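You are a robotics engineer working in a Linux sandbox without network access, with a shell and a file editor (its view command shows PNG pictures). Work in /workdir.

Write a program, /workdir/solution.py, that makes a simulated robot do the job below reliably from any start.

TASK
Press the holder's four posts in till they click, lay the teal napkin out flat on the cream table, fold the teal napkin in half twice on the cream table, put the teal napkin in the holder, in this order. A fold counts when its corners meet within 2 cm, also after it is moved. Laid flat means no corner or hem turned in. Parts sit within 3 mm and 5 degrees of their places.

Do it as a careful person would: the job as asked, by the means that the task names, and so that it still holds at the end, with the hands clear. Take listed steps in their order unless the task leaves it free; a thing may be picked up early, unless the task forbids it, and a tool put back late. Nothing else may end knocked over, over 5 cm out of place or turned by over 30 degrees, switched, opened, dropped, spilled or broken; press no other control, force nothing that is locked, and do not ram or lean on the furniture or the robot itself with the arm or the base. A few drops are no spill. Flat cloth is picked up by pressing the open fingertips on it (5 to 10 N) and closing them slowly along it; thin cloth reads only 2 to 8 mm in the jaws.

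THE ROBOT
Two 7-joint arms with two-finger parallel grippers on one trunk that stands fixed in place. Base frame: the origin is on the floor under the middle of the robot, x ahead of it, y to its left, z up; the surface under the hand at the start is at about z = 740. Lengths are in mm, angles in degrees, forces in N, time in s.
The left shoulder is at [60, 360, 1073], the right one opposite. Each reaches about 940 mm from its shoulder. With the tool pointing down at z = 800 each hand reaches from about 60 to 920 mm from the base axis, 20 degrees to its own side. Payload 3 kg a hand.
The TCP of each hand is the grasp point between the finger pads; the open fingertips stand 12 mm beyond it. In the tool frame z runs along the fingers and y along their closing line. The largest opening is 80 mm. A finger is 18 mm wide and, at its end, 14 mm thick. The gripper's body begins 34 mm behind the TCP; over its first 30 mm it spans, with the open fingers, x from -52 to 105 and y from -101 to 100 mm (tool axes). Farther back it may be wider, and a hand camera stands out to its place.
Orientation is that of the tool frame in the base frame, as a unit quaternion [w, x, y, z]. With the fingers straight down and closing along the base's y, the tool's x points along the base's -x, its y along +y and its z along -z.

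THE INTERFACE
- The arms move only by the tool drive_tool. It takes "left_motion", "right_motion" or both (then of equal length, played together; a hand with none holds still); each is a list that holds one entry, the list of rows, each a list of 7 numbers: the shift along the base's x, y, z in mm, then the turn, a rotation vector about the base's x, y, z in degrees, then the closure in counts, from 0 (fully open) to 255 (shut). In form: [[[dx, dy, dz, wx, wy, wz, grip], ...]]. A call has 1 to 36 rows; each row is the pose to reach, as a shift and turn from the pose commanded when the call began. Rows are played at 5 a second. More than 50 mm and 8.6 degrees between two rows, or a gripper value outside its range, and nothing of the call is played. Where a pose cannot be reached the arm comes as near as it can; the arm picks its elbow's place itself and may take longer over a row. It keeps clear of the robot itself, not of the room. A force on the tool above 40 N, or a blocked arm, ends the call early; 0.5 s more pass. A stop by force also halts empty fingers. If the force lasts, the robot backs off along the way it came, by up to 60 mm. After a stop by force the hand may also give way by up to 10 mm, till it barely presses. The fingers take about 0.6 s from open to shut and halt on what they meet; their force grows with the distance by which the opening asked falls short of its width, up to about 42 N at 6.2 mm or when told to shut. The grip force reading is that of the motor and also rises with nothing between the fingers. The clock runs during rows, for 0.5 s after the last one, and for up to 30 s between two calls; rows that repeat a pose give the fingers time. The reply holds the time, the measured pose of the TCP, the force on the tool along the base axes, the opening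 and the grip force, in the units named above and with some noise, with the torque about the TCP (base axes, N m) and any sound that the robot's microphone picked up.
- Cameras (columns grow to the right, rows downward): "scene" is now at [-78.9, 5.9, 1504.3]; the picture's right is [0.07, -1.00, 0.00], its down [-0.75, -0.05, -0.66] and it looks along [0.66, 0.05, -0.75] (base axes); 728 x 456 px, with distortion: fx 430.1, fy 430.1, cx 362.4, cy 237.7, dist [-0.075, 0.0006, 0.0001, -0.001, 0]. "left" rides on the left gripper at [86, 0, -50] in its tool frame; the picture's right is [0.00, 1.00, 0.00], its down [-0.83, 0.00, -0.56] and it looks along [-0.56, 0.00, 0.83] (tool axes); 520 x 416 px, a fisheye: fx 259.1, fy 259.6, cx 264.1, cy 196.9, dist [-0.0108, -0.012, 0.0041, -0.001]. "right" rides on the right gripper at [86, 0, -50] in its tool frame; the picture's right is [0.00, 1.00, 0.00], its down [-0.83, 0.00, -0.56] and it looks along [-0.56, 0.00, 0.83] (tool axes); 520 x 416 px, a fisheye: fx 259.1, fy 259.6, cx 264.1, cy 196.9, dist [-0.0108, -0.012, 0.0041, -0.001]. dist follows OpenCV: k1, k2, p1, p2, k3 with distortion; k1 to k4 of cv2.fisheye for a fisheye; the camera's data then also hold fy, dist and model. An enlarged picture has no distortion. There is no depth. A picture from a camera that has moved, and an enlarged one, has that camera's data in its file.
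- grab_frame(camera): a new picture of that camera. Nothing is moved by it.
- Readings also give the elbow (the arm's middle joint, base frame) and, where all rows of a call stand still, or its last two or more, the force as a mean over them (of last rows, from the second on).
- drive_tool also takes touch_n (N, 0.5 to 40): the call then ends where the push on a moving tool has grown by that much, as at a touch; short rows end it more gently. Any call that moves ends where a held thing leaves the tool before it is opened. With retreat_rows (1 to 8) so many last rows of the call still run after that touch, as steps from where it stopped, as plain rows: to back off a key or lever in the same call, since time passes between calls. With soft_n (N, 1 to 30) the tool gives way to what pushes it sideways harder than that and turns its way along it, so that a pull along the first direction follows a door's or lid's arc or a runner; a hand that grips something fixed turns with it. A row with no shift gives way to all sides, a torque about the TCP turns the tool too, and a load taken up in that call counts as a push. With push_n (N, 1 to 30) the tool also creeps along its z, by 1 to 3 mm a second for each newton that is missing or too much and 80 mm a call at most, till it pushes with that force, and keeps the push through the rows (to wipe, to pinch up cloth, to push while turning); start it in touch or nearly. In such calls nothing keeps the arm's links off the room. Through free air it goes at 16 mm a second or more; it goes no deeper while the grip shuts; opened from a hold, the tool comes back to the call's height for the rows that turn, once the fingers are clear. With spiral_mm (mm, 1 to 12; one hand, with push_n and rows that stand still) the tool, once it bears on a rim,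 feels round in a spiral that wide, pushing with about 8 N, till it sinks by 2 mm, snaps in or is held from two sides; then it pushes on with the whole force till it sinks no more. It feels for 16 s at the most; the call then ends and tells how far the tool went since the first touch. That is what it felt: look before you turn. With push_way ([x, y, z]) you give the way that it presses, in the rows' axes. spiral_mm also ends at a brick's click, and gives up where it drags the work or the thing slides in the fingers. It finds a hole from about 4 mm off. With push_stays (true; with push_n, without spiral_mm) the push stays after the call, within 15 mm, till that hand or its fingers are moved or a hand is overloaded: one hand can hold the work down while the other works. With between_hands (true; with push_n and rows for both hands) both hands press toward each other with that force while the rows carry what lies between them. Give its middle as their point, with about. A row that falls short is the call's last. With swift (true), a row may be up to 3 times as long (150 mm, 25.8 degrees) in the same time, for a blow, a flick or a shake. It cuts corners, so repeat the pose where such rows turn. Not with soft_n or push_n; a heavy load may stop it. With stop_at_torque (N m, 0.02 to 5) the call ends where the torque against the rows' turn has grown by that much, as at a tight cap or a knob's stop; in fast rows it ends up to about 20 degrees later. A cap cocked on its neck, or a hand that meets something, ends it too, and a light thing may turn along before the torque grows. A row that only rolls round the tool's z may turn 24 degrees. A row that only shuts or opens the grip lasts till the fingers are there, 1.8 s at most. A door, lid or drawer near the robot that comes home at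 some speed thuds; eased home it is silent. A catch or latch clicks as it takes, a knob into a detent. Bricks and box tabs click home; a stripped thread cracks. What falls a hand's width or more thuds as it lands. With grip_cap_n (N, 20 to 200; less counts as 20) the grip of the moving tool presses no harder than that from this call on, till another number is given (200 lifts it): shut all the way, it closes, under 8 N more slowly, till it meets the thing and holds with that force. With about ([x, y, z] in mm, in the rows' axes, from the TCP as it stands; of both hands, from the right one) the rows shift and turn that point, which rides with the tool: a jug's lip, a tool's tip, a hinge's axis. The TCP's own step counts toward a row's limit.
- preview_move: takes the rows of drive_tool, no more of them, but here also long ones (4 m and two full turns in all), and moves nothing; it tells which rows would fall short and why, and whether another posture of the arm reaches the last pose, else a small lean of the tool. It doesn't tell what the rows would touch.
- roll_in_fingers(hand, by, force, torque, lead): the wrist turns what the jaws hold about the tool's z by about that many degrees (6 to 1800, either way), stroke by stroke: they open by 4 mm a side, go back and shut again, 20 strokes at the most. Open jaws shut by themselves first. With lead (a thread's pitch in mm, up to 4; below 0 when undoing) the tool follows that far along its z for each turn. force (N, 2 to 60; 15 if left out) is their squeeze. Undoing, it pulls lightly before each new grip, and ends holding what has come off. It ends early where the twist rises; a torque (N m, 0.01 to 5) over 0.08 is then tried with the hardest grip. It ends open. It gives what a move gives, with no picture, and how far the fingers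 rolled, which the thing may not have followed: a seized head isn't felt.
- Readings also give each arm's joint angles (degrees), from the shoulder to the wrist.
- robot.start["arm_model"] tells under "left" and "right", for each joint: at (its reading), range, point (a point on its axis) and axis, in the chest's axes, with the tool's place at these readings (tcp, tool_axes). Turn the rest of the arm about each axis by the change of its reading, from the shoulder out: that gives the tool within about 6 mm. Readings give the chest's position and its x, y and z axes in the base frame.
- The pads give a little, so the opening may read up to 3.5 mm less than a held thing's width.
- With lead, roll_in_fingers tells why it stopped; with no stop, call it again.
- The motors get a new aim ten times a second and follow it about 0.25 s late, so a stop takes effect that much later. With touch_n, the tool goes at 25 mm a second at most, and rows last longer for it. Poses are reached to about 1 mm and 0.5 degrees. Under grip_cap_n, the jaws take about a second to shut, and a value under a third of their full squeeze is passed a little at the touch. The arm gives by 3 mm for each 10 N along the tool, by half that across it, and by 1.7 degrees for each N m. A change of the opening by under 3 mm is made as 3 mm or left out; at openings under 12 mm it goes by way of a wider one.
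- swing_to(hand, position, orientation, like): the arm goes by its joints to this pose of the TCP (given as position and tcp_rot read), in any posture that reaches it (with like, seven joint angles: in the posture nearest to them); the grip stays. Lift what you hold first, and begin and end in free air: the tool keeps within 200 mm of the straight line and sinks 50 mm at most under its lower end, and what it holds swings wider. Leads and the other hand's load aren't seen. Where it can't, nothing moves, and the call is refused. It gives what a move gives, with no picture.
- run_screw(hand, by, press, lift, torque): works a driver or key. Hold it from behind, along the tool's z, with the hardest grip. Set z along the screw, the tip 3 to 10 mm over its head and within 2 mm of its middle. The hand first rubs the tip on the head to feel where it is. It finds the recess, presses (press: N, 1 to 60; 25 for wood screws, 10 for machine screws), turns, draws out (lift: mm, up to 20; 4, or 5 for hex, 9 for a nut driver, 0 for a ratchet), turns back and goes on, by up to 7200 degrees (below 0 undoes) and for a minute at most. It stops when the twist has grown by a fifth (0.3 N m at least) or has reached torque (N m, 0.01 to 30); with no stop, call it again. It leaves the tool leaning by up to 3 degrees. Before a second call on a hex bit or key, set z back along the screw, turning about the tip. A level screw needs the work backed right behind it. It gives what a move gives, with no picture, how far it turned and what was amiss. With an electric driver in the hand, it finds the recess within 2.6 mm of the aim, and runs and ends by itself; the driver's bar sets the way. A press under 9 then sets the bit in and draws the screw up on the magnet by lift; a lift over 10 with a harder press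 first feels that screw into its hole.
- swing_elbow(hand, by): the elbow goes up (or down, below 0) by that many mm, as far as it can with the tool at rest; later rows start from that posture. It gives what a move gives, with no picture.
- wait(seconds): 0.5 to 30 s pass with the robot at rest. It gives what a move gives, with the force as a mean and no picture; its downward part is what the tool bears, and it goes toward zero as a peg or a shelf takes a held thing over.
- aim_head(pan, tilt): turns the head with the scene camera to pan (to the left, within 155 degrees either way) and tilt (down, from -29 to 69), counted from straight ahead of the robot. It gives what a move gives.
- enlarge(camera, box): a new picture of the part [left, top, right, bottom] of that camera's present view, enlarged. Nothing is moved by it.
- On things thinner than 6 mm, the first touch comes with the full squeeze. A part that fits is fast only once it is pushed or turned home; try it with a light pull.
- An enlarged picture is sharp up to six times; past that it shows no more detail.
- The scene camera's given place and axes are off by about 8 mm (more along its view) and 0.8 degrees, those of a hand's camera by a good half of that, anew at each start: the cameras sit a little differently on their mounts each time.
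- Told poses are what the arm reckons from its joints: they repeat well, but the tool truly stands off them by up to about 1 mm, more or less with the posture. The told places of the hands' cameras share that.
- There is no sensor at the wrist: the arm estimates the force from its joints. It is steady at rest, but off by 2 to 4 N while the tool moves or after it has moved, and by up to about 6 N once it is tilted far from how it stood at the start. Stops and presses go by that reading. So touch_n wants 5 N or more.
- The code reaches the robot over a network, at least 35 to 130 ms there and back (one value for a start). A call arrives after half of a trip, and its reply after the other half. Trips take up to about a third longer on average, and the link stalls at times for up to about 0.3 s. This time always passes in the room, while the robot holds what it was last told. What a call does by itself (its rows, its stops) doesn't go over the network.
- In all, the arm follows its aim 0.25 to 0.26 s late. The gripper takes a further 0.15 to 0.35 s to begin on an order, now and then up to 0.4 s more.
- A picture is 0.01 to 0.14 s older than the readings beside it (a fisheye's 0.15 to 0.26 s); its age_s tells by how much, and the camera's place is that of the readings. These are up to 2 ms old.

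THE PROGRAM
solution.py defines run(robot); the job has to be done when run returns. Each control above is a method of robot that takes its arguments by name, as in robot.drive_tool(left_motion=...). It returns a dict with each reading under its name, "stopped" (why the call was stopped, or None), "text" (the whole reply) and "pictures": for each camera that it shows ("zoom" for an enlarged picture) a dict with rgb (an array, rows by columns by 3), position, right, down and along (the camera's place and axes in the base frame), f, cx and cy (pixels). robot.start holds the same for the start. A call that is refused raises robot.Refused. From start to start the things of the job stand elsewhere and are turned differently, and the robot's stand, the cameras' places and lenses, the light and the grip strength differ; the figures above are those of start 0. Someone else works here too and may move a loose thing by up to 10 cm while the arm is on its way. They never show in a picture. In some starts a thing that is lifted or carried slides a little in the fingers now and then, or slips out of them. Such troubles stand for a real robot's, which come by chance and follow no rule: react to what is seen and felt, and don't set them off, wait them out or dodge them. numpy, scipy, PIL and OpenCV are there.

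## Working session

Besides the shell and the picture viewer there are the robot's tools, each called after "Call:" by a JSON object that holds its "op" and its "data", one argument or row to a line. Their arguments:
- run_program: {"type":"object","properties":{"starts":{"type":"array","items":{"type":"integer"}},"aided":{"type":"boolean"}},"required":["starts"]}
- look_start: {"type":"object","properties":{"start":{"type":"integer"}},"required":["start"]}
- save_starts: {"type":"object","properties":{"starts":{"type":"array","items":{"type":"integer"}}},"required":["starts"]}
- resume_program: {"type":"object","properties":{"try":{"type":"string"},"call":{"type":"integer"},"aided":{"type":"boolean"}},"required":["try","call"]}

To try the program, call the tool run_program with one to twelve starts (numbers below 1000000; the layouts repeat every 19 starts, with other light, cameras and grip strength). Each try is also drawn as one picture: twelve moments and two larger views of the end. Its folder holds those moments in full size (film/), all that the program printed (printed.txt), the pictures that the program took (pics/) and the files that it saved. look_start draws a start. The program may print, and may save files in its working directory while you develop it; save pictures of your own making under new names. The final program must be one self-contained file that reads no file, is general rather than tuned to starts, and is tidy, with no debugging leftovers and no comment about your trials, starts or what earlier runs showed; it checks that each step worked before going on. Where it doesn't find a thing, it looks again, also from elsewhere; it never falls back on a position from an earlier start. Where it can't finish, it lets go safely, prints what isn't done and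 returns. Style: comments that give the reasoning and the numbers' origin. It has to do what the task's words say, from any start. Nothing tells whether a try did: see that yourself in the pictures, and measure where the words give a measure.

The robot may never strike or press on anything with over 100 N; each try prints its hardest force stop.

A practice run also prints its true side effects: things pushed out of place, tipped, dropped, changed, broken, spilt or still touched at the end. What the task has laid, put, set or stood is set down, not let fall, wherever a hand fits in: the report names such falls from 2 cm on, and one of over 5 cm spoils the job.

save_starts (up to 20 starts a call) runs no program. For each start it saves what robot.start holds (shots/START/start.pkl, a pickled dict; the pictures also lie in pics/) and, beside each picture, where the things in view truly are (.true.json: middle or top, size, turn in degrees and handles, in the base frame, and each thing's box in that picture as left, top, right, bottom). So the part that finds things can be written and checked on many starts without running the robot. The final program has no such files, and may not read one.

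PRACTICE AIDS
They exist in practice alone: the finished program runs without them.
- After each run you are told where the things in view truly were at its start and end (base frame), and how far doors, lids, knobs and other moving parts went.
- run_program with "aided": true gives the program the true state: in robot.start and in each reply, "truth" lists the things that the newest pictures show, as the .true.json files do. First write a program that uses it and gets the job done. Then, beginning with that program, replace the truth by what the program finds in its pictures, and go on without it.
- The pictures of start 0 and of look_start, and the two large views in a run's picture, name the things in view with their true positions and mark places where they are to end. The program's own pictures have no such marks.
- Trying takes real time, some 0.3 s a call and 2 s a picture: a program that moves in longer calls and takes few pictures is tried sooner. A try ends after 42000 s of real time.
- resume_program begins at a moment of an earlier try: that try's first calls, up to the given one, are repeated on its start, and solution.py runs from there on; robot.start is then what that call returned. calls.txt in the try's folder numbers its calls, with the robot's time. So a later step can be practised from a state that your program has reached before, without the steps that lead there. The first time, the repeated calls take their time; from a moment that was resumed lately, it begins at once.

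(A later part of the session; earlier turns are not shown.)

```bash
cd /workdir; cat src/c_room.py
```

```text
# ---- The work place ----

PARK = {"left": Pose([430.0, 380.0, 1250.0]), "right": Pose([430.0, -330.0, 1250.0])}  # out of the head's view
PARK_JOINTS = (0, -33, 0, 124, 0, 89, 0)
HEAD_AIMS = ((8, 44), (20, 52), (-8, 52), (8, 36))     # the first takes in the whole table
TRAVEL_Z = 890.0    # a carried post's foot then clears the other posts and the crumpled napkin (about 830)
POST_JAWS = 32.0    # leaves 9 mm a side round a post
HOLDER_GRIP_Z = 792.0   # the TCP at a seated post: the hand's body is then 13 mm over the others
# The hand's body with its camera, and the wrist above it (tool axes), from the robot's description.
HAND_BODY = np.array([[x, y, z] for x, y in ((-40, -101), (-40, 101), (40, 101), (110, 25), (110, -25), (40, -101))
                      for z in (-34, -100)] + [[-55, 0, -200], [55, 0, -200], [0, 55, -200], [0, -55, -200]], float)
HAND_BOXES = [((-40, -101, -100), (40, 101, -34)), ((-52, -30, -100), (110, 30, -34))]    # the same as two boxes


class Room:
    """What is known of the table and the rigid things on it, and safe ways round them."""

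    def __init__(self, robot):
        self.rig = Rig(robot)
        self.cream = {}
        self.table = self.holder = self.block = None
        self.seated = set()     # the holder's holes that have their posts
        self.in_block = []      # the block's seats that may hold a post
        self.lane = 0.0         # the y along which the napkin is worked
        self.home = None        # where the holder stood before it was slid anywhere

    # -- moving --

    def wall_gap(self, pose):
        """How far the hand stays inside the table's left, far and right edges, where walls and counter stand."""
        body = pose.p + HAND_BODY @ pose.rot.T
        u = heading(self.table[2])
        own = (body[:, :2] - self.table[:2]) @ np.array([u, left_of(u)]).T
        return min(TABLE_SIZE[0] / 2 - own[:, 0].max(), TABLE_SIZE[1] / 2 - np.abs(own[:, 1]).max())

    def leeway(self, pose, jaws):
        """How far hand and fingers stay from the standing posts and from the holder's and the block's rims.

        These all rise from the table, so where a pose is clear, the way straight down to it is clear too.
        """
        posts = [*placed(HOLES, self.holder)[list(self.seated)], *placed(SEATS, self.block)[list(set(self.in_block))]]
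        balls = [(*post, z, BALL_RADIUS) for post in posts
                 for z in np.linspace(HOLDER_Z, POST_FOOT_Z + POST_LENGTH - BALL_RADIUS, 7)]
        # The rims count from 4 mm under their tops, so that fingers may stand on those.
        boxes = placed(rectangle(HOLDER_SIDE, HOLDER_SIDE), self.holder), placed(rectangle(*BLOCK_SIZE), self.block)
        rims = np.vstack([np.linspace(box, np.roll(box, 1, 0), 30).reshape(-1, 2) for box in boxes])
        balls = np.vstack(balls + [np.c_[rims, np.tile([HOLDER_Z - 4, 0.0], (len(rims), 1))]])
        own = (balls[:, :3] - pose.p) @ pose.rot
        span = np.array([FINGER[0] / 2, jaws / 2 + FINGER[1] + 1])
        return min(np.min(np.linalg.norm(own - np.clip(own, low, high), axis=1) - balls[:, 3])
                   for low, high in HAND_BOXES + [(at(-span, -34), at(span, TIP))])

    def clear(self, hand, pose, jaws):
        """Whether a hand may stand there: within reach, its body off walls and table, and 3 mm off the rigid things."""
        return (reaches(hand, pose) and self.wall_gap(pose) > 0 and min(pose.p[2] + HAND_BODY @ pose.rot[2]) > TABLE_Z + 12
                and (pose.p[2] > TRAVEL_Z or self.leeway(pose, jaws) > 3))

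    def pose_at(self, hand, p, prefer=None, turns=range(-180, 181, 5), tilts=(0,), spare=0.0):
        """A pose at p that reach and walls allow, turned and tilted as little as may be; or None."""
        prefer = bearing(hand, p) if prefer is None else prefer
        for tilt in tilts:
            poses = [tilted(p, prefer + turn, tilt) for turn in turns]
            poses = [pose for pose in poses if reaches(hand, pose, spare) and self.wall_gap(pose) > -10]
            if poses:
                return min(poses, key=lambda pose: abs(pose.yaw - prefer) - 4 * min(self.wall_gap(pose), 10))
        return None

    def travel(self, hand, goal, height=TRAVEL_Z, **options):
        """Up, across and down to a pose. False if the hand was stopped or fell short."""
        start = self.rig.pose(hand)
        way = [goal]
        if goal.p[2] < height:
            way.insert(0, goal.at_height(height))
        if start.p[2] < height - 3:
            way.insert(0, start.at_height(height))
        if dist(start.p[:2], goal.p[:2]) < 25 and abs(start.yaw - goal.yaw) < 10:
            way = [goal]
        reply = self.rig.follow({hand: way}, **options)
        self.mind_elbow(hand)
        return not reply["stopped"] and dist(self.rig.pose(hand).p, goal.p) < 8

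    def mind_elbow(self, hand):
        """Untwists the left arm when its elbow, some 70 mm thick, strays toward the wall."""
        if hand == "left" and self.rig.now["left_elbow"][1] > self.table[1] + TABLE_SIZE[1] / 2 - 115:
            pose, joints = self.rig.pose(hand), list(self.rig.now["left_joint angles"])
            joints[0], joints[2] = -bearing(hand, pose.p), 0.0
            self.rig.swing(hand, pose, joints)

    def park(self, hands=HANDS):
        """Takes the hands out of the head's view; by the joints, which also resets the elbows."""
        away = {h: self.rig.pose(h) for h in hands if dist(self.rig.pose(h).p, PARK[h].p) > 10}
        # Such a swing may sink by 50 mm.
        low = {h: pose.at_height(TRAVEL_Z + 55) for h, pose in away.items() if pose.p[2] < TRAVEL_Z + 50}
        if low:
            self.rig.go(low)
        for hand in away:
            self.rig.swing(hand, PARK[hand], PARK_JOINTS)

    def settle(self, hand, goal):
        """Takes out the millimetre or two by which a long move ends off its goal."""
        for _ in range(3):
            if dist(self.rig.pose(hand).p, goal.p) > 0.5:
                self.rig.go({hand: goal}, rest=1)

    # -- looking --

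    def look_from(self, aim):
        """The head's view with that pan and tilt."""
        if dist(self.rig.now["head pan, tilt"], aim) > 1:
            self.rig.note(self.rig.robot.aim_head(pan=aim[0], tilt=aim[1]))
        return self.look("scene")

    def look_closely(self, outline):
        """An enlarged view from the head of that outline on the table."""
        return self.rig.enlarge(self.look("scene"), [at(p, TABLE_Z) for p in outline])

    def look(self, camera):
        view = self.rig.look(camera)
        if camera not in self.cream:
            # Before the table is found: the part ahead of the robot that any table it works at covers.
            area = (placed(rectangle(450, 750), (675, 75, 0)) if self.table is None
                    else placed(rectangle(*TABLE_SIZE), self.table))
            self.cream[camera] = cream_of(view, area)
        return view

    def find_things(self):
        """Table, holder and block from the head's camera, turning the head if one is missing."""
        for aim in HEAD_AIMS:
            view, cream = self.look_from(aim), self.cream["scene"]
            table = find_table(view, cream)
            holder = None if table is None else find_holder(view, cream, table)
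            block = None if holder is None else find_block(view, cream, table, holder)
            if block is not None:
                self.table, self.holder, self.block = table, holder, block
                return view
        raise Trouble("the table, the holder or the posts' block was not found")

    def survey(self):
        """Finds the things, and the cameras' mount errors from the holder's holes seen from several sides."""
        self.park()
        scene = self.find_things()
        sightings = []

        def sight(camera, view):
            holder = find_holder(view, self.cream[camera], self.table)
            if holder is not None:
                holder[2] = self.holder[2] + wrap(holder[2] - self.holder[2], 90)
                if dist(holder[:2], self.holder[:2]) < 60:
                    sightings.extend((camera, view.picture, k, view.project(at(place, HOLDER_Z)))
                                     for k, place in holes_in(view, holder).items())

        sight("scene", self.rig.enlarge(scene, [at(p, HOLDER_Z) for p in placed(rectangle(400, 400), self.holder)]))
        for hand in HANDS:
            away = heading(bearing(hand, self.holder))
            short = max(0.0, dist(self.holder[:2], SHOULDER[hand][:2]) - 720)
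            spot = self.holder[:2] - away * short
            spot[1] = max(spot[1], self.table[1] - TABLE_SIZE[1] / 2 + 150)
            for turn, z in ((40, 950), (-35, 1000), (-115, 1000)):
                self.travel(hand, Pose(at(spot, z), angle_of(away) + turn * SIDE[hand], away * min(short / 8, 15)), rest=1)
                sight(hand, self.look(hand))
            self.park([hand])
        if min(sum(s[0] == camera for s in sightings) for camera in self.rig.mount) < 3:
            return False
        mounts, holder = fit_mounts(sightings, self.holder)
        self.rig.mount.update(mounts)
        self.find_things()
        if dist(holder[:2], self.holder[:2]) < 8:
            self.holder = holder
        return True

    def refind_holder(self):
        """The holder's pose anew from the head, with its holes keeping their numbers."""
        self.park()
        for aim, loaded in itertools.product(HEAD_AIMS, (False, True)):
            holder = find_holder(self.look_from(aim), self.cream["scene"], self.table, loaded)
            if holder is not None:
                self.holder = np.r_[holder[:2], self.holder[2] + wrap(holder[2] - self.holder[2], 90)]
                return
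        raise Trouble("the holder is no longer to be seen")

    def refind_block(self):
        """The block's pose anew from the head, unless the closer look before still agrees with that."""
        self.park()
        block = find_block(self.look_from(HEAD_AIMS[0]), self.cream["scene"], self.table, self.holder)
        if block is not None and dist(block[:2], self.block[:2]) > 18:
            self.block = np.r_[block[:2], self.block[2] + wrap(block[2] - self.block[2], 180)]

    def grip_post(self, hand, pose, foot_z):
        """Shuts the jaws on the upright post near that pose, after a last look; False if it isn't there."""
        self.travel(hand, pose.at_height(foot_z + POST_LENGTH + 47), opening=POST_JAWS, rest=1)
        place, score = find_upright_post(self.look(hand), self.cream[hand], pose.p, foot_z, 16.0)
        if score < POST_SEEN:
            return False
        pose = Pose(at(place, pose.p[2]), pose.yaw, pose.lean)
        above = pose.at_height(foot_z + POST_LENGTH + TIP + 6)
        self.rig.go({hand: above})
        self.settle(hand, above)
        self.rig.go({hand: pose}, touch_n=8)
        if self.rig.pose(hand).p[2] < above.p[2] - 15:     # past the post's top, so it is between the fingers
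            self.settle(hand, pose)
            self.rig.set_jaws([hand], 0.0, rows=2)
        log("  grip", hand, pose, "w", self.rig.width(hand), "t", self.rig.now["time_s"])  # DEV
        if not self.holds_post(hand):
            self.let_go_post(hand)
        return self.holds_post(hand)

    def holds_post(self, hand):
        return abs(self.rig.width(hand) - 2 * POST_RADIUS) < 3.0

    def let_go_post(self, hand):
        self.rig.set_jaws([hand], POST_JAWS, rows=3)
        self.rig.go({hand: self.rig.pose(hand).at_height(TRAVEL_Z)}, speed=150)

    def slide_holder(self, goal, near=10.0, square=5.0):
        """Slides the holder by a seated post to within `near` mm and `square` degrees of a pose."""
        for _ in range(6 if len(self.seated) > 1 else 2):     # by one post it can hardly be turned
            self.refind_holder()
            self.home = self.holder if self.home is None else self.home
            log("  slide: holder", self.holder, "goal", goal, devtruth(self.rig, "napkin holder"), "t", self.rig.now["time_s"])  # DEV
            if dist(self.holder[:2], goal[:2]) < near and abs(self.holder[2] - goal[2]) < square:
                return True
            move = next(filter(None, (self.holder_move(hand, self.holder + part * (goal - self.holder))
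                                      for part in (1.0, 0.5) for hand in HANDS[::-1])), None)
            if move is None:
                return False
            hand, start, end = move
            if self.grip_post(hand, start, POST_FOOT_Z):
                self.rig.go({hand: end}, speed=60)
                log("    slid", start, end, self.rig.force(hand), self.rig.now[hand + "_ft_torque"])  # DEV
                self.let_go_post(hand)
        return False

    def holder_move(self, hand, goal):
        """(hand, pose at a post, pose at that post's goal), or None.

        A round post turns in the jaws under about 0.25 N m, so the one is taken about which the
        table's friction has the least moment: in line with the shift, or off it to suit the turn.
        """
        shift, turn = goal[:2] - self.holder[:2], goal[2] - self.holder[2]
        spin = 103.0 ** 2 * math.radians(turn)      # friction acts 103 mm from such a square's middle on average

        def moment(k):
            arms = [placed(HOLES[k], pose) - pose[:2] for pose in (self.holder, goal)]
            return max(abs(spin - left_of(arm) @ shift) for arm in arms)

        for k in sorted(self.seated, key=moment):
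            here, there = (at(placed(HOLES[k], pose), HOLDER_GRIP_Z) for pose in (self.holder, goal))
            for swing in sorted(range(-100, 101, 10), key=abs):
                yaw = bearing(hand, here) + swing - turn / 2
                ends = Pose(here, yaw), Pose(there, yaw + turn)
                if all(reaches(hand, pose, 5.0) and self.wall_gap(pose) > 5 for pose in ends):
                    return (hand, *ends)
        return None

    def sight_block(self):
        """Takes the block's exact pose from close by, True if it could; if it has been moved, the head finds it again."""
        for _ in range(3):
            spot = at(self.block, 915.0)
            spot[1] = min(spot[1], self.table[1] + TABLE_SIZE[1] / 2 - 115)
            spot[:2] = within_reach("left", spot, 750.0)
            along = wrap(self.block[2], 180)
            pose = self.pose_at("left", spot, along, tilts=(0, -15))
            if pose is not None and self.travel("left", pose, rest=1):
                view, cream = self.look("left"), self.cream["left"]
                rough = find_block(view, cream, self.table, self.holder)
                if rough is not None:
                    rough[2] = self.block[2] + wrap(rough[2] - self.block[2], 180)
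                    exact = refine_block(view, cream, rough)
                    near = dist(rough[:2], self.block[:2]) < 40
                    self.block = rough if exact is None else exact
                    if exact is not None and near:
                        return True
                    continue
            self.refind_block()
        return False

    def teal_on_table(self, view, camera, chart):
        """The chart's cells where this view shows the napkin."""
        teal = view.sample(chart.grid(TABLE_Z + 1), tints(view, self.cream[camera]))[..., 0] < -0.15
        return teal & seen(view, chart.grid(TABLE_Z)) & chart.mask(placed(rectangle(*TABLE_SIZE), self.table))

    def level_at(self, p):
        """The height of what lies under a place: the holder's top or the table's."""
        outline = placed(rectangle(HOLDER_SIDE, HOLDER_SIDE), self.holder).astype(np.float32)
        return HOLDER_Z if cv2.pointPolygonTest(outline, (float(p[0]), float(p[1])), False) > 0 else TABLE_Z

    def open_spot(self, radius):
        """A place that both hands reach, with bare table for up to that radius round it."""
        chart = Chart(self.table, np.array([360.0, 510.0]), 5.0)
        bare = (chart.mask(placed(rectangle(*TABLE_SIZE), self.table))
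                & ~chart.mask(placed(rectangle(HOLDER_SIDE, HOLDER_SIDE), self.holder))
                & ~chart.mask(placed(rectangle(*BLOCK_SIZE), self.block))
                & ~self.teal_on_table(self.look("scene"), "scene", chart))
        space, places = ndimage.distance_transform_edt(bare) * chart.step, chart.grid(0)[..., :2]
        for hand in HANDS:
            span = np.linalg.norm(places - SHOULDER[hand][:2], axis=-1)
            space[(span > 740) | (span < 430)] = 0
        score = np.minimum(space, radius) - 0.02 * np.linalg.norm(places - self.holder[:2], axis=-1)
        return places[np.unravel_index(score.argmax(), score.shape)]


def within_reach(hand, p, radius):
    """The level place nearest to p that lies within that radius of the hand's shoulder."""
    out = np.asarray(p[:2]) - SHOULDER[hand][:2]
    return SHOULDER[hand][:2] + unit(out) * min(np.linalg.norm(out), radius)
```

```bash
cd /workdir; cat src/d_posts.py
```

```text
# ---- Step 1: the posts ----

POST_HOLD = 41.0    # the TCP above a held post's foot: the post's top stays 6 mm under the palm
STRAIGHT_DOWN = [0.0, 0.0, -1.0]
SIGHT = 45.0        # with a held post's foot so high over a hole, the camera sees the hole past it
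PECK = 4.0          # aiming so far under a rim presses on it with 13 N, as the arm gives 3 mm for 10 N
ENTERED = 3.2       # a foot that sinks so far is past the bevel of 2 mm; the catch is 10 mm down
# A hole takes a foot within 1 mm. Places to try, along and across the hand; a post can only swivel along it.
PECKS = ((-1.5, 0), (1.5, 0), (0, 1.3), (0, -1.3), (-3, 0), (3, 0))
LOOSE_SEEN = 0.5    # where no post is known to be: true ones score from 0.6, edges of other things under 0.5


class Posts:
    """Takes the posts from their block and presses them into the holder."""

    def __init__(self, room):
        self.room, self.rig = room, room.rig
        room.in_block = [0, 1, 2, 3] * 2    # each seat is tried twice
        self.loose = False                  # whether a post is out of the block and in no hand
        self.stood = None                   # where that post was stood, if it was
        self.fumbles = 0                    # how often a lying post has not been got hold of
        self.uncovered = False              # whether the napkin has been moved away for the present post
        self.chance = np.random.default_rng(0)
        self.clicks = 0                     # the clicks heard before the present post
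        self.offset = None                  # the TCP from a hole as seen, with the held post in it (hand's axes)

    def pose_over(self, hand, place, z, tilt=0.0, spare=0.0):
        """The pose that has a held post's foot at that place and height, or None."""
        return self.room.pose_at(hand, at(place, z + POST_HOLD), tilts=(tilt,), spare=spare)

    def lift(self, hand):
        self.rig.go({hand: self.rig.pose(hand).moved(22 * UP)}, speed=50)
        self.rig.go({hand: self.rig.pose(hand).at_height(TRAVEL_Z)})

    def crosswise(self, hand, pose):
        """That pose turned a quarter round the vertical, or None if the hand has no room for it."""
        return self.room.pose_at(hand, pose.p, pose.yaw, (90, -90), (pose.tilt,))

    def regrip_crosswise(self, hand, pose):
        """Lets go of the standing post and shuts on it from a quarter turn away, which centres it both ways."""
        pose = self.crosswise(hand, pose) or pose
        self.rig.set_jaws([hand], POST_JAWS, rows=3)
        self.rig.go({hand: pose}, speed=60, rest=1)
        self.room.settle(hand, pose)
        self.rig.set_jaws([hand], 0.0, rows=3)

    def sight_hole(self, hand, pose):
        """Where the hand's camera puts the hole under that pose, or None."""
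        self.room.travel(hand, pose.at_height(HOLDER_Z + POST_HOLD + SIGHT), rest=2)
        return find_hole(self.room.look(hand), pose.p[:2], 14.0)

    def doubt_seats(self):
        """Has the seats that were thought to be empty tried once more."""
        self.room.in_block += [k for k in range(4) if k not in self.room.in_block]

    def take_from_block(self):
        """Takes the farthest post with the left hand, which may tilt for those close to its shoulder."""
        if not self.room.in_block:      # one has been knocked out of it
            self.loose = True
            return None
        if not (self.room.sight_block() or self.uncover() and self.room.sight_block()):
            raise Trouble("the posts' block could not be made out")
        places = placed(SEATS, self.room.block)
        seat = max(self.room.in_block, key=lambda k: dist(places[k], SHOULDER["left"][:2]))
        # Within 55 degrees of crosswise, the fingers pass between the neighbours.
        pose = self.room.pose_at("left", at(places[seat], POST_FOOT_Z + POST_HOLD), wrap(self.room.block[2], 180),
                                 range(-55, 56, 5), (0, -10, -20, -30))
        if pose is None:
            raise Trouble("a post in the block is out of reach")
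        self.room.in_block.remove(seat)
        if not self.room.grip_post("left", pose, POST_FOOT_Z):
            if self.uncover(placed(SEATS, self.room.block), 40.0):
                self.doubt_seats()
            return None
        self.room.in_block = [k for k in self.room.in_block if k != seat]
        # The seat is a hole at the holder's height, and this is where the hand stands with the post in it.
        # Measuring that takes out both the camera's error and the post's place in the jaws.
        pose = self.rig.pose("left")
        self.rig.go({"left": pose.moved(22 * UP)}, speed=50)
        hole = self.sight_hole("left", pose)
        self.offset = None if hole is None else placed(pose.p[:2] - hole, (0, 0, -pose.yaw))
        log("  seat offset", self.offset)  # DEV
        return "left"

    def take_upright(self, place, foot_z, hole):
        """Takes a post that stands free, if it can with a hand that reaches the hole."""
        for hand in sorted(HANDS, key=lambda h: not self.reached_by(h, hole)):
            pose = self.room.pose_at(hand, at(place, foot_z + POST_HOLD + 1), tilts=(0, 15, -20))
            if pose is not None:
                self.room.park([OTHER[hand]])
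                if not self.room.grip_post(hand, pose, foot_z):
                    return None
                if foot_z == self.room.level_at(place):
                    self.regrip_crosswise(hand, self.rig.pose(hand))
                self.lift(hand)
                return hand
        return None

    def lying_grips(self, post, level, offsets, turns, tilts, jaws):
        """(hand, pose) of the clear grips on a lying post, the plainest first.

        Offsets are along and across the post, turns count from its direction; some chance varies a second try.
        """
        grips = []
        for hand, offset, turn, tilt in itertools.product(HANDS, offsets, turns, tilts):
            place = at(placed(offset, post), level + dip(tilt) + 1.5)
            middle = bearing(hand, place) + np.mean(ROLL_RANGE[hand])
            pose = tilted(place, middle + wrap(post[2] + turn - middle), tilt)
            if self.room.clear(hand, pose, jaws) and reaches(hand, pose.at_height(TRAVEL_Z)):
                cost = abs(wrap(turn, 90)) + abs(tilt) + 0.5 * np.linalg.norm(offset) - min(self.room.leeway(pose, jaws), 10)
                grips.append((cost + 10 * self.fumbles * self.chance.random(), hand, pose))
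        return [grip[1:] for grip in sorted(grips, key=lambda grip: grip[0])]

    def grip_lying(self, hand, pose, jaws, width):
        """Comes straight down to that pose and shuts the jaws; True if they then read that width."""
        self.room.park([OTHER[hand]])
        self.room.travel(hand, pose.at_height(TRAVEL_Z), opening=jaws)
        self.rig.go({hand: pose.at_height(HOLDER_Z + 85)}, speed=100)     # the fingers are still over any post
        self.room.settle(hand, pose.at_height(HOLDER_Z + 85))
        self.rig.go({hand: pose}, touch_n=8)
        if self.rig.pose(hand).p[2] < pose.p[2] + 4:
            self.rig.set_jaws([hand], 0.0, rows=3)
        log("  lying grip", hand, pose, self.rig.pose(hand), self.rig.width(hand))  # DEV
        if abs(self.rig.width(hand) - width) < 4.0:
            return True
        self.fumbles += 1
        self.rig.set_jaws([hand], jaws, rows=3)
        self.rig.go({hand: self.rig.pose(hand).at_height(TRAVEL_Z)}, speed=150)
        return False

    def free_lying(self, post, level):
        """Lays a post that lies hemmed in on open table, or else slides the holder away from it."""
        room, tilts = self.room, (0, 12, -15, -28, -40)
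        spot = room.open_spot(90.0)
        # Across it anywhere; or, where it lies along a rim, from end to end.
        for offsets, turns, jaws, width in (
                ([(0, 0), (-12, 0), (12, 0), (-24, 0), (24, 0)], (0, 25, -25, 180, 155, -155), POST_JAWS, 2 * POST_RADIUS),
                ([(0, 0), (0, 5.5), (0, -5.5)], (90, -90), FULL_OPEN, POST_LENGTH)):
            for hand, pose in self.lying_grips(post, level, offsets, turns, tilts, jaws):
                down = room.pose_at(hand, at(spot, pose.p[2] - level + TABLE_Z + 1), pose.yaw, tilts=(pose.tilt,))
                if down is None:
                    continue
                if self.grip_lying(hand, pose, jaws, width):
                    self.lift(hand)
                    room.travel(hand, down.moved(30 * UP))
                    self.rig.go({hand: down}, touch_n=7)
                    self.rig.set_jaws([hand], jaws, rows=6)
                    self.rig.go({hand: self.rig.pose(hand).at_height(TRAVEL_Z)}, speed=100)
                return
        self.fumbles += 1
        if room.seated and level == TABLE_Z:
            room.slide_holder(room.holder + at(60 * unit(room.holder[:2] - post[:2]), 0), 20, 20)

    def take_lying(self, post, level):
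        """One hand takes a lying post by its foot and offers the ball to the other, which is returned."""
        # The ball must point away from the camera, where the hand's body is short.
        grips = self.lying_grips(post, level, [(12.0 - POST_LENGTH / 2, 0.0)], range(-30, 31, 10), (0, 12, -15, -28), POST_JAWS)
        if not grips or self.fumbles % 3 == 2:
            self.fumbles += bool(grips)
            return self.free_lying(post, level)
        giver, pose = grips[0]
        taker = OTHER[giver]
        if not self.grip_lying(giver, pose, POST_JAWS, 2 * POST_RADIUS):
            return None
        self.lift(giver)
        # Each hand leans by 45 degrees, and their jaws cross, so that the second pair sets the post straight.
        toward = np.array([0.0, -SIDE[giver]])
        offer = tilted(at((self.room.table[0] - 100, 0.0), 930.0), angle_of(toward), pose.tilt + 45)
        if not self.room.travel(giver, Pose(offer.p, offer.yaw, pose.tilt * toward)):
            return giver
        self.rig.go({giver: offer}, rest=1)
        self.room.settle(giver, offer)
        along, under = unit(at(toward, 1)), unit(at(toward, -1))
        take = Pose(offer.p + (pose.p[2] - level - POST_RADIUS) * under + (POST_HOLD + 5 - 12) * along, 0.0, -45 * toward)
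        self.rig.go({taker: take.moved(90 * along)}, opening=POST_JAWS)
        self.room.settle(taker, take.moved(90 * along))
        self.rig.go({taker: take}, speed=60, rest=1)
        self.room.settle(taker, take)
        self.rig.set_jaws([taker], 0.0, rows=3)
        log("  handover", offer, take, self.rig.pose(taker), self.rig.width(giver), self.rig.width(taker), self.rig.force(taker))  # DEV
        holder = taker if self.room.holds_post(taker) else giver
        self.rig.set_jaws([OTHER[holder]], POST_JAWS)
        self.rig.go({giver: offer.moved(-70 * along), taker: take.moved(70 * along)})
        self.rig.go({h: Pose(self.rig.pose(h).p + [0, 80 * SIDE[h], 0], self.rig.pose(h).yaw) for h in HANDS})
        self.room.park([OTHER[holder]])
        return holder

    def views_of_table(self):
        """The head's view, and then the hands' views behind what hides things from it."""
        table = self.room.table
        self.room.park()
        yield "scene", self.room.look_closely(placed(rectangle(*TABLE_SIZE), table))
        for hand in HANDS:
            for spot in ((120, 300), (120, 60), (-150, 250)):
                self.room.park([OTHER[hand]])
                place = within_reach(hand, placed(spot * np.array([1, SIDE[hand]]), table), 720.0)
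                pose = self.room.pose_at(hand, at(place, 1000.0), tilts=(0, -20))
                if pose is not None and self.room.travel(hand, pose, rest=1):
                    yield hand, self.room.look(hand)

    def examine(self, view, bar):
        """A close look at a patch of beech: (score, lying or not, pose or place, height of what bears it), or None."""
        room = self.room
        # Seen from its side, a lying post shows which end is the ball, and an upright one shows as such.
        hand = min(HANDS, key=lambda h: abs(dist(bar[:2], SHOULDER[h][:2]) - 550))
        side = bearing(hand, bar) + wrap(bar[2] + 90 - bearing(hand, bar), 180)
        pose = room.pose_at(hand, at(within_reach(hand, bar, 760.0), HOLDER_Z + 120), side, tilts=(0, -20))
        room.park([OTHER[hand]])
        if pose is None or not room.travel(hand, pose, rest=1):
            return None
        close, cream, holes, fits = room.look(hand), room.cream[hand], placed(HOLES, room.holder), []
        for level in (TABLE_Z, HOLDER_Z):
            middle = view.on_level(view.project(at(bar, TABLE_Z + 12)), level + POST_RADIUS)[0]
            post, score = find_lying_post(close, cream, np.r_[middle, bar[2]], level)
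            if room.level_at(post) == level:
                fits.append((score, True, post, level))
            for z in (level,) if level == TABLE_Z else (level, level - 10):     # on the holder or in a hole
                place, score = find_upright_post(close, cream, middle + 25 * unit(view.eye[:2] - middle), z, 24.0)
                nearest = min(range(4), key=lambda k: dist(place, holes[k]))
                if dist(place, holes[nearest]) < 25 and nearest in room.seated:
                    continue
                if room.level_at(place) == level and (dist(place, holes[nearest]) < 5) == (z < level):
                    fits.append((score, False, place, z))
        log("  examine", bar, fits, devtruth(self.rig, "beech post"))  # DEV
        return max(fits, key=lambda fit: fit[0], default=None)

    def seek(self):
        """The post that is neither in the block nor in the holder, as `examine` gives it; or None."""
        room = self.room
        stake = [at(p, z) for p in rectangle(16, 16) for z in (HOLDER_Z, POST_FOOT_Z + POST_LENGTH + 2)]
        known = [stake + at(placed(HOLES[k], room.holder), 0) for k in room.seated]
        known += [stake + at(placed(SEATS[k], room.block), 0) for k in set(room.in_block)]
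        known += [np.array([at(p, z) for p in placed(rectangle(*BLOCK_SIZE), room.block) for z in (TABLE_Z, BLOCK_Z)])]
        for camera, view in self.views_of_table():
            for _ in range(2):
                bar = find_beech_bar(view, room.cream[camera], room.table, known)
                if bar is None:
                    break
                if self.uncover([bar[:2]], 0.0):
                    return self.seek()
                found = self.examine(view, bar)
                if found and found[0] > LOOSE_SEEN:
                    return found
                known.append(np.array([at(p, TABLE_Z + 12) for p in placed(rectangle(60, 12), bar)]))
        return self.seek() if self.uncover() else None

    def uncover(self, places=None, margin=0.0):
        """Takes the napkin away if it lies at any of those places, or wherever it lies; once for each post."""
        if self.uncovered:
            return False
        self.room.park()
        outline = Outline(self.room.look_from(HEAD_AIMS[0]), self.room.cream["scene"], self.room.table, TABLE_Z + 10)
        if not outline.found or places is not None and max(map(outline.depth, places)) < -margin:
            return False
        self.uncovered = True
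        Hands(self.room).heap_aside(outline, [] if places is None else places)
        self.rig.wait(4)    # a post may be rolling off it
        self.room.refind_block()
        return True

    def take_loose(self, hole):
        """Takes the post that was stood for the other hand, or seeks one that has fallen or been moved."""
        stood, self.stood, self.offset = self.stood, None, None
        if stood is not None:
            return self.take_upright(stood, TABLE_Z, hole)
        room = self.room
        self.rig.wait(6)    # a fallen post rolls on for some seconds
        room.refind_holder()
        room.refind_block()
        found = self.seek()
        if found is None:   # it is not on the table, so it may have dropped back into its seat
            self.loose = False
            self.doubt_seats()
            return None
        _, lying, post, level = found
        if lying and self.uncover(placed(rectangle(POST_LENGTH, 30.0), post), 10.0):
            return None
        return self.take_lying(post, level) if lying else self.take_upright(post, level, hole)

    def push_down(self, hand, force):
        """Pushes straight down with shut jaws till the hand sinks no more, and returns the TCP's height."""
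        for _ in range(5):
            self.rig.set_jaws([hand], 0.0, rest=4, push_n=force, push_way=STRAIGHT_DOWN)
            log("  push", force, self.rig.pose(hand), self.rig.force(hand), "t", self.rig.now["time_s"])  # DEV
            if self.rig.force(hand)[2] > 0.8 * force:
                break
        return self.rig.pose(hand).p[2]

    def peck(self, hand, pose):
        """Sets the held post down at that pose, lets it sink if it will, and returns the TCP's height.

        Rubbing it along, or pressing for long, would swivel it in the jaws.
        """
        over = pose.moved(3 * UP)
        self.rig.follow({hand: [self.rig.pose(hand).at_height(over.p[2] + PECK), over]}, speed=40, rest=1)
        self.room.settle(hand, over)
        aim = over.p[2]
        for step in (3 + PECK, 2.5, 2.5):
            self.rig.go({hand: self.rig.pose(hand).moved(-step * UP)}, speed=15)
            aim -= step
            if self.rig.pose(hand).p[2] - aim > 0.8 * PECK:
                break
        log("  peck", pose, self.rig.pose(hand).p, self.rig.force(hand), "t", self.rig.now["time_s"])  # DEV
        return self.rig.pose(hand).p[2]

    def bear(self, hand, pose):
        """Lowers the held post onto what it should just touch at that pose, and returns the TCP's height.

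        It feels its way from 30 mm up, since the post may have slid down in the fingers.
        """
        self.rig.go({hand: pose.moved(30 * UP)}, rest=1)
        for _ in range(3):
            if not self.rig.go({hand: pose.moved(5 * UP)}, touch_n=7)["stopped"]:
                break
            level = self.rig.pose(hand).p[2]
            if self.peck(hand, pose.at_height(level)) > level - ENTERED:    # else the touch was a false one
                return self.rig.pose(hand).p[2]
        return self.peck(hand, pose)

    def stand(self, hand):
        """Stands the held post on open table and leaves it."""
        spot = self.room.open_spot(80.0)
        pose = self.pose_over(hand, spot, TABLE_Z, self.rig.pose(hand).tilt) or self.pose_over(hand, spot, TABLE_Z)
        self.room.travel(hand, pose.moved(30 * UP))
        if self.room.holds_post(hand):
            self.bear(hand, pose)
            self.stood = spot
        self.room.let_go_post(hand)

    def aim(self, hand, pose):
        """The pose that has the held post's foot at the mouth of the hole near that pose, or None."""
        for _ in range(2):      # the second look is from straight above it, as at the block
            hole = self.sight_hole(hand, pose)
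            if hole is None:
                return None
            pose = Pose(at(hole, pose.p[2]), pose.yaw, pose.lean)
        offset, turned = self.offset, self.crosswise(hand, pose)
        if offset is None:
            # The camera's error turns with the hand, so a second look from a quarter turn away shows it.
            other = turned and self.sight_hole(hand, turned)
            swing = np.array([placed(np.eye(2), (0, 0, p.yaw)).T for p in (pose, turned or pose)])
            offset = np.zeros(2) if other is None else np.linalg.solve(swing[0] - swing[1], other - hole)
        log("  aim", hand, hole, offset, self.offset is None, [t for t in devtruth(self.rig, "beech post") if t[0][2] > 800], self.rig.pose(hand))  # DEV
        return Pose(at(placed(offset, (*hole, pose.yaw)), pose.p[2]), pose.yaw, pose.lean)

    def set_in(self, hand, pose):
        """Feels for the hole round that pose; True once the foot has gone in."""
        rim = self.bear(hand, pose)
        if rim < pose.p[2] - ENTERED:
            return True
        for spot in PECKS:
            if self.clicked() or not self.room.holds_post(hand):
                break
            if self.peck(hand, Pose(at(placed(spot, (*pose.p[:2], pose.yaw)), rim), pose.yaw, pose.lean)) < rim - ENTERED:
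                return True
        return False

    def clicked(self):
        """Whether a catch has been heard to take since the last post was seated."""
        return self.rig.clicks > self.clicks

    def press_home(self, hand):
        """Presses the post that has entered a hole till it clicks."""
        for _ in range(3):
            if self.clicked() or not self.room.holds_post(hand):
                return
            self.push_down(hand, 12)    # down to the catch
            grip = self.rig.pose(hand)
            if self.clicked():
                return
            # The hard push goes on the ball: in a grip the post would jam, as the arm gives sideways.
            home = Pose(at(grip.p, POST_FOOT_Z + POST_LENGTH + TIP), grip.yaw)
            self.rig.set_jaws([hand], POST_JAWS, rows=3)
            self.rig.follow({hand: [grip.at_height(home.p[2] + 16), home.moved(16 * UP)]}, speed=100)
            self.rig.set_jaws([hand], 0.0)
            self.rig.go({hand: home.moved(-3 * UP)}, touch_n=7)
            if self.rig.pose(hand).p[2] > home.p[2] - 2:    # else there is no post under the fingers
                self.push_down(hand, 30)
            self.rig.go({hand: home.moved(16 * UP)}, speed=100)
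            if not self.clicked():      # it is wedged aslant
                self.rig.set_jaws([hand], POST_JAWS)
                self.rig.go({hand: grip}, touch_n=8)
                self.regrip_crosswise(hand, self.rig.pose(hand))

    def insert(self, hand, hole):
        """Presses the held post into that hole; True once it has clicked."""
        self.clicks = self.rig.clicks
        for _ in range(2):
            pose = self.pose_over(hand, placed(HOLES[hole], self.room.holder), HOLDER_Z, self.rig.pose(hand).tilt)
            if pose is None or not self.room.holds_post(hand):
                return False
            pose = self.aim(hand, pose)
            if pose is None:
                self.room.refind_holder()
                continue
            if self.room.holds_post(hand) and self.set_in(hand, pose):
                self.press_home(hand)
            if self.clicked():
                self.room.let_go_post(hand)
                self.room.seated.add(hole)
                self.fumbles, self.uncovered = 0, False
            else:
                self.lift(hand)
            break
        return self.clicked()

    def reached_by(self, hand, hole, tilt=0.0):
        place = placed(HOLES[hole], self.room.holder)
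        return all(self.pose_over(hand, place, HOLDER_Z + lift, t, spare=5.0) for lift in (0, 60) for t in (0.0, tilt))

    def next_hole(self):
        """An empty hole within reach; if there is none, the holder is drawn nearer."""
        for _ in range(3):
            empty = sorted(set(range(4)) - self.room.seated,
                           key=lambda k: -dist(placed(HOLES[k], self.room.holder), SHOULDER["left"][:2]))
            for hand in HANDS:
                for hole in empty:
                    if self.reached_by(hand, hole):
                        return hole
            # 620 mm from the shoulder, every hole lies within the 765 that a hand reaches upright.
            self.room.slide_holder(np.r_[within_reach("right", self.room.holder, 620.0), self.room.holder[2]], 20, 20)
        raise Trouble("a hole of the holder is out of reach")

    def run(self):
        for _ in range(28):     # a post takes one round, two if it changes hands, more if it slips
            hole = self.next_hole()
            hand = self.take_loose(hole) if self.loose else self.take_from_block()
            if hand is None:
                continue
            self.loose = not (self.reached_by(hand, hole, self.rig.pose(hand).tilt) and self.insert(hand, hole))
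            if len(self.room.seated) == 4:
                self.room.in_block = []
                return
            if self.loose and self.room.holds_post(hand):
                self.stand(hand)
            if not self.loose and hand == "right":
                self.room.park([hand])
        raise Trouble("a post was lost or would not go in")
```

```bash
cd /workdir; cat /tmp/ed.py; cat /tmp/t21.py; cat src/e_shape.py
```

```text
def sub(path, old, new, cnt=1):
    t=open(path).read()
    assert t.count(old)>=1, (path, old[:60])
    open(path,'w').write(t.replace(old,new) if cnt==0 else t.replace(old,new,cnt))
def between(path, a, b, new):
    t=open(path).read(); i=t.index(a); j=t.index(b,i) if b else len(t)
    open(path,'w').write(t[:i]+new+t[j:])
A,B,C,D,E_,F,G=['/workdir/src/%s.py'%n for n in('a_core','b_vision','c_room','d_posts','e_shape','f_cloth','g_napkin')]
import sys; sys.path.insert(0,'/tmp')
from off import *
from dev import *
class O:
    def __init__(s,box,length,width): s.box,s.length,s.width=np.array(box,float),length,width
    side=m.Outline.side
room=room_for('055_start11'); room.seated={0,1,2,3}
for tx,ty in ((770,20),(720,70),(670,20),(620,70),(570,20),(570,70),(570,120)):
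    room.table=np.array([tx,ty,0.]); room.block=np.array([tx-50,ty+370,0.]); n=m.Napkin(room); H=n.hands; plan=H.plan; R=room
    room.holder=np.array([n.spot[0]+85,ty-353,0.])
    def pl(P,route):
        p=plan(P,route); print('   ',p and {h[0]:(q.p[:2].round().tolist(),round(q.yaw),round(q.tilt)) for h,q in p.items()})
        if p is None:
            S={h:H.stances(h,q) for h,q in P.items()}; print('   ',{h:len(s) for h,s in S.items()}); k=0
            for a in S['left']:
                for b in S['right']:
                    ps=dict(left=a[1],right=b[1]); w=H.apart(list(ps.values())) and route(m.Hold(ps))
                    if w and k<2: k+=1; print('    ',ps,[(i,s and {h:(q,round(R.wall_gap(q)),round(R.leeway(q,0))) for h,q in s.items() if not R.clear(h,q,0.)}) for i,s in enumerate(w) if not s or not all(R.clear(h,q,0.) for h,q in s.items())])
    H.plan=pl; print('table',tx,ty,n.spot)
    n.fold_first(O([max(tx-100,610),ty+65,0],372,372))
    for d in (-15,25): n.fold_second(O([n.spot[0]+d/2,n.spot[1]-d,30],372,186))
    hem=n.spot+186*m.heading(30); c=hem-(m.dist(hem,m.SHOULDER['right'][:2])-765+93)*m.heading(30); room.holder=np.array([580,c[1]-282,0])
    n.load(O([*c,30],186,186))
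# ---- Making out the napkin ----

NAPKIN = 372.0      # its side; pale lines part it into four by four cells
CELL = 84.0         # the teal of a cell
LINE = 9.0          # the pale line on two sides of each cell; so two hems have a pale border and two have none


class Tip:
    """A point of the outline: its place, the way out from it, its opening angle, and how far round it lies."""

    def __init__(self, place, out, opening, along):
        self.place, self.out, self.opening, self.along = place, out, opening, along
        self.true = False   # whether it is one of the napkin's own corners
        self.blunt = False  # whether a close look has shown it to be turned in
    def __repr__(self): return f"{'C' if self.true else 't'}{self.place.astype(int)}"  # DEV


def teal_in(view, cream, grid):
    """Which points of a grid the view shows as teal: over about half of the napkin's own tint."""
    tint = view.sample(grid, tints(view, cream))[..., 0] * seen(view, grid)
    return tint < (min(-0.15, 0.45 * np.median(tint[tint < -0.15])) if np.any(tint < -0.15) else -0.15)


class Outline:
    """The napkin as one view shows it, taken to lie at one height."""

    def __init__(self, view, cream, table, level=TABLE_Z + 2):
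        chart = self.chart = Chart(table, np.array([360.0, 510.0]), 1.5)
        self.view, self.cream, self.level = view, cream, level
        self.teal = teal_in(view, cream, chart.grid(level)) & chart.mask(placed(rectangle(*TABLE_SIZE), table))
        # Closing by 14 mm bridges the pale lines.
        size = 2 * round(7 / chart.step) + 1
        whole = cv2.morphologyEx(self.teal.astype(np.uint8), cv2.MORPH_CLOSE,
                                 cv2.getStructuringElement(cv2.MORPH_ELLIPSE, (size, size)))
        contours = cv2.findContours(whole, cv2.RETR_EXTERNAL, cv2.CHAIN_APPROX_NONE)[0]
        contour = max(contours, key=cv2.contourArea, default=np.zeros((1, 1, 2), np.int32))
        self.area = cv2.contourArea(contour) * chart.step ** 2
        self.found = self.area > CELL ** 2
        if self.found:
            points = ndimage.gaussian_filter1d(chart.places(contour[:, 0]), 1.0, axis=0, mode="wrap")
            way = np.r_[0, np.cumsum(np.linalg.norm(np.roll(points, -1, 0) - points, axis=1))]
            marks = np.arange(0, way[-1], 2.0)
            self.points = np.transpose([np.interp(marks, way[:-1], column, period=way[-1]) for column in points.T])
            self.mask, self.girth = chart.mask(self.points), way[-1]
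            self.middle = chart.places(np.argwhere(self.mask).mean(0)[::-1])
            self.tips = self.find_tips()
            self.mark_corners()
            middle, sides, angle = cv2.minAreaRect(self.points.astype(np.float32))
            self.box = np.array([*middle, wrap(angle + 90 * (sides[0] < sides[1]), 180)])    # along its length
            self.length, self.width = max(sides), min(sides)
            self.fill = self.area / np.prod(sides)

    def find_tips(self):
        """The outline's points, judged over 40 mm to each side."""
        back, ahead = np.roll(self.points, 20, 0) - self.points, np.roll(self.points, -20, 0) - self.points
        back, ahead = (v / np.linalg.norm(v, axis=1, keepdims=True) for v in (back, ahead))
        turn = np.degrees(np.arctan2(ahead[:, 0] * back[:, 1] - ahead[:, 1] * back[:, 0], np.sum(ahead * back, 1)))
        opening = (turn * np.sign(cv2.contourArea(self.points.astype(np.float32), True))) % 360
        sharp = (opening == ndimage.minimum_filter1d(opening, 25, mode="wrap")) & (opening < 150)
        return [Tip(self.points[i], unit(-back[i] - ahead[i]), opening[i], 2.0 * i) for i in np.flatnonzero(sharp)]

    def mark_corners(self):
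        """A true corner is the tip of a whole cell; a fold cuts its cells short."""
        labels, count = ndimage.label(ndimage.binary_erosion(self.teal & self.mask))
        # The sixteenth largest patch as a share of a cell; the erosion takes 0.07 off it.
        self.least_cell = np.sort(np.r_[np.zeros(16), np.bincount(labels.ravel())[1:]])[-16] * (self.chart.step / CELL) ** 2
        for label in range(1, count + 1):
            cell = self.chart.places(np.argwhere(labels == label)[:, ::-1]).astype(np.float32)
            if not 0.55 < len(cell) * (self.chart.step / CELL) ** 2 < 1.25:
                continue
            box = cv2.minAreaRect(cell)
            fill = len(cell) * self.chart.step ** 2 / np.prod(box[1])
            if fill < 0.72 or min(box[1]) < 0.7 * CELL or max(box[1]) > 1.2 * CELL:
                continue
            for tip in self.tips:
                for vertex in cv2.boxPoints(box):
                    out = unit(vertex - box[0])
                    if dist(vertex, tip.place) < 17 and tip.opening < 120 and out @ tip.out > 0.9:
                        tip.true, tip.out = True, out

    def corners(self):
        """The tips that lie outermost along the four diagonals of its box, each with that diagonal."""
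        ways = [heading(self.box[2] + turn) for turn in (45, 135, 225, 315)]
        return [(max(self.tips, key=lambda tip: tip.place @ out), out) for out in ways]

    def depth(self, place):
        """How far inside the outline a place lies."""
        return cv2.pointPolygonTest(self.points.astype(np.float32), (float(place[0]), float(place[1])), True)

    def side(self, angle):
        """The way out from the box's side that faces nearest to that angle, and how far out that side lies."""
        turn = 90 * round((angle - self.box[2]) / 90)
        return heading(self.box[2] + turn), (self.width if turn % 180 else self.length) / 2

    def bordered_way(self, along):
        """Of a direction and its opposite, the one whose hem has the pale border: darker and bluer than the table."""
        image = tints(self.view, self.cream, 0.5)
        own = (self.points - self.box[:2]) @ np.array([along, left_of(along)]).T

        def paleness(sign):
            hem = self.points[(sign * own[:, 0] > np.max(sign * own[:, 0]) - 25)
                              & (np.abs(own[:, 1]) < np.abs(own[:, 1]).max() - 30)]
            lines = hem[:, None] + sign * np.array([3, 5, 7, 15, 18, 21])[:, None] * along
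            t = self.view.sample(np.dstack([lines, np.full(lines.shape[:2], self.level)]), image)
            return np.median(np.sum((t[:, :3] - t[:, 3:])[..., [0, 2]], axis=(1, 2)))

        log("  border", round(paleness(1) / 3, 2), round(paleness(-1) / 3, 2))  # DEV
        return min((1, -1), key=paleness) * along

    def shift_to(self, view, cream, place):
        """How far a closer view puts the cloth round that place from here, and how well the two then agree."""
        patch, wide = Chart(place, 90.0, 1.5), Chart(place, 111.0, 1.5)
        grid = patch.grid(self.level)
        close = (teal_in(view, cream, grid) - 0.5) * seen(view, grid)
        cells = self.chart.cells(wide.grid(0)).astype(np.float32)
        own = cv2.remap(self.teal.astype(np.float32), cells[..., 0], cells[..., 1], cv2.INTER_LINEAR) - 0.5
        _, best, _, cell = cv2.minMaxLoc(cv2.matchTemplate(own, close.astype(np.float32), cv2.TM_CCORR))
        return patch.origin - wide.places(cell), best / max(np.sum(close ** 2), 1.0)


def cloth_in(view, cream, grid):
    """Which points of a grid, in steps of 0.5 mm, show the napkin with its pale border."""
    teal = teal_in(view, cream, grid)
    tint, gap = view.sample(grid, tints(view, cream))[..., 0], ndimage.distance_transform_edt(~teal) * 0.5
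    table = ((gap > 14) & (gap < 26) & seen(view, grid)).astype(np.float32)
    # The border is bluer than the table beside it by 0.06 and more; in a shadow both are redder.
    beside = cv2.GaussianBlur(tint * table, (0, 0), 24) / np.maximum(cv2.GaussianBlur(table, (0, 0), 24), 1e-3)
    return ndimage.binary_opening(teal | (tint < beside - 0.04) & (gap < 12) & seen(view, grid), iterations=3)


def level_grid(origin, ahead, across, rows, columns):
    """Points on a lying cloth, in steps of 0.5 mm over those two ranges."""
    grid = origin + np.arange(*rows, 0.5)[:, None, None] * ahead + np.arange(*columns, 0.5)[:, None] * across
    return np.dstack([grid, np.full(grid.shape[:2], TABLE_Z + 2)])


def find_tip(view, cream, place, out):
    """The cloth's outermost point near a place, and its width 6 mm behind that; or None.

    An open corner is 14 to 27 mm wide there, one that is turned in 30 and more.
    """
    grid = level_grid(place, out, left_of(out), (-70, 70), (-70, 70))
    cloth = cloth_in(view, cream, grid)
    end = max(np.flatnonzero(cloth.sum(1) > 2), default=0)
    if not 12 <= end < len(cloth) - 1:
        return None
    return grid[end - 6][cloth[end - 6]].mean(0)[:2] + 3 * out, cloth[end - 12].sum() * 0.5


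def find_corner(view, cream, guess, ahead, across, reach, length=110.0):
    """Where a hem meets a side within `reach` of a guess, and the way that hem runs; or None.

    The cloth lies `ahead` of the hem and `across` from the side. So much of the hem's length is used.
    """
    grid = level_grid(guess, ahead, across, (-reach - 25, reach + 70), (-reach - 25, reach + length))
    cloth, visible = cloth_in(view, cream, grid), seen(view, grid)

    def edge(cloth, visible, lines):
        """(line, first point with cloth) for those lines on which bare table is seen before it."""
        lines = lines[lines < len(cloth)]
        first = cloth[lines].argmax(1)
        return np.c_[lines, first][(first > 20) & visible[lines, first - 20]]

    hem = edge(cloth.T, visible.T, int(2 * (2 * reach + 25)) + np.arange(0, 120, 4))
    if len(hem) < 8:
        return None
    side = edge(cloth, visible, int(np.median(hem[:, 1])) + np.arange(24, 100, 4))
    if len(side) < 8:
        return None
    column = np.median(side[:, 1])
    hem = edge(cloth.T, visible.T, int(column) + np.arange(20, int(2 * length), 4))
    if len(hem) < 20:
        return None
    slope = stats.theilslopes(hem[:, 1], hem[:, 0])[0]
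    row = np.median(hem[:, 1] - slope * (hem[:, 0] - column))
    column += slope * (np.median(side[:, 0]) - row)
    return grid[0, 0, :2] + (row * ahead + column * across) / 2, unit(across + slope * ahead)
```

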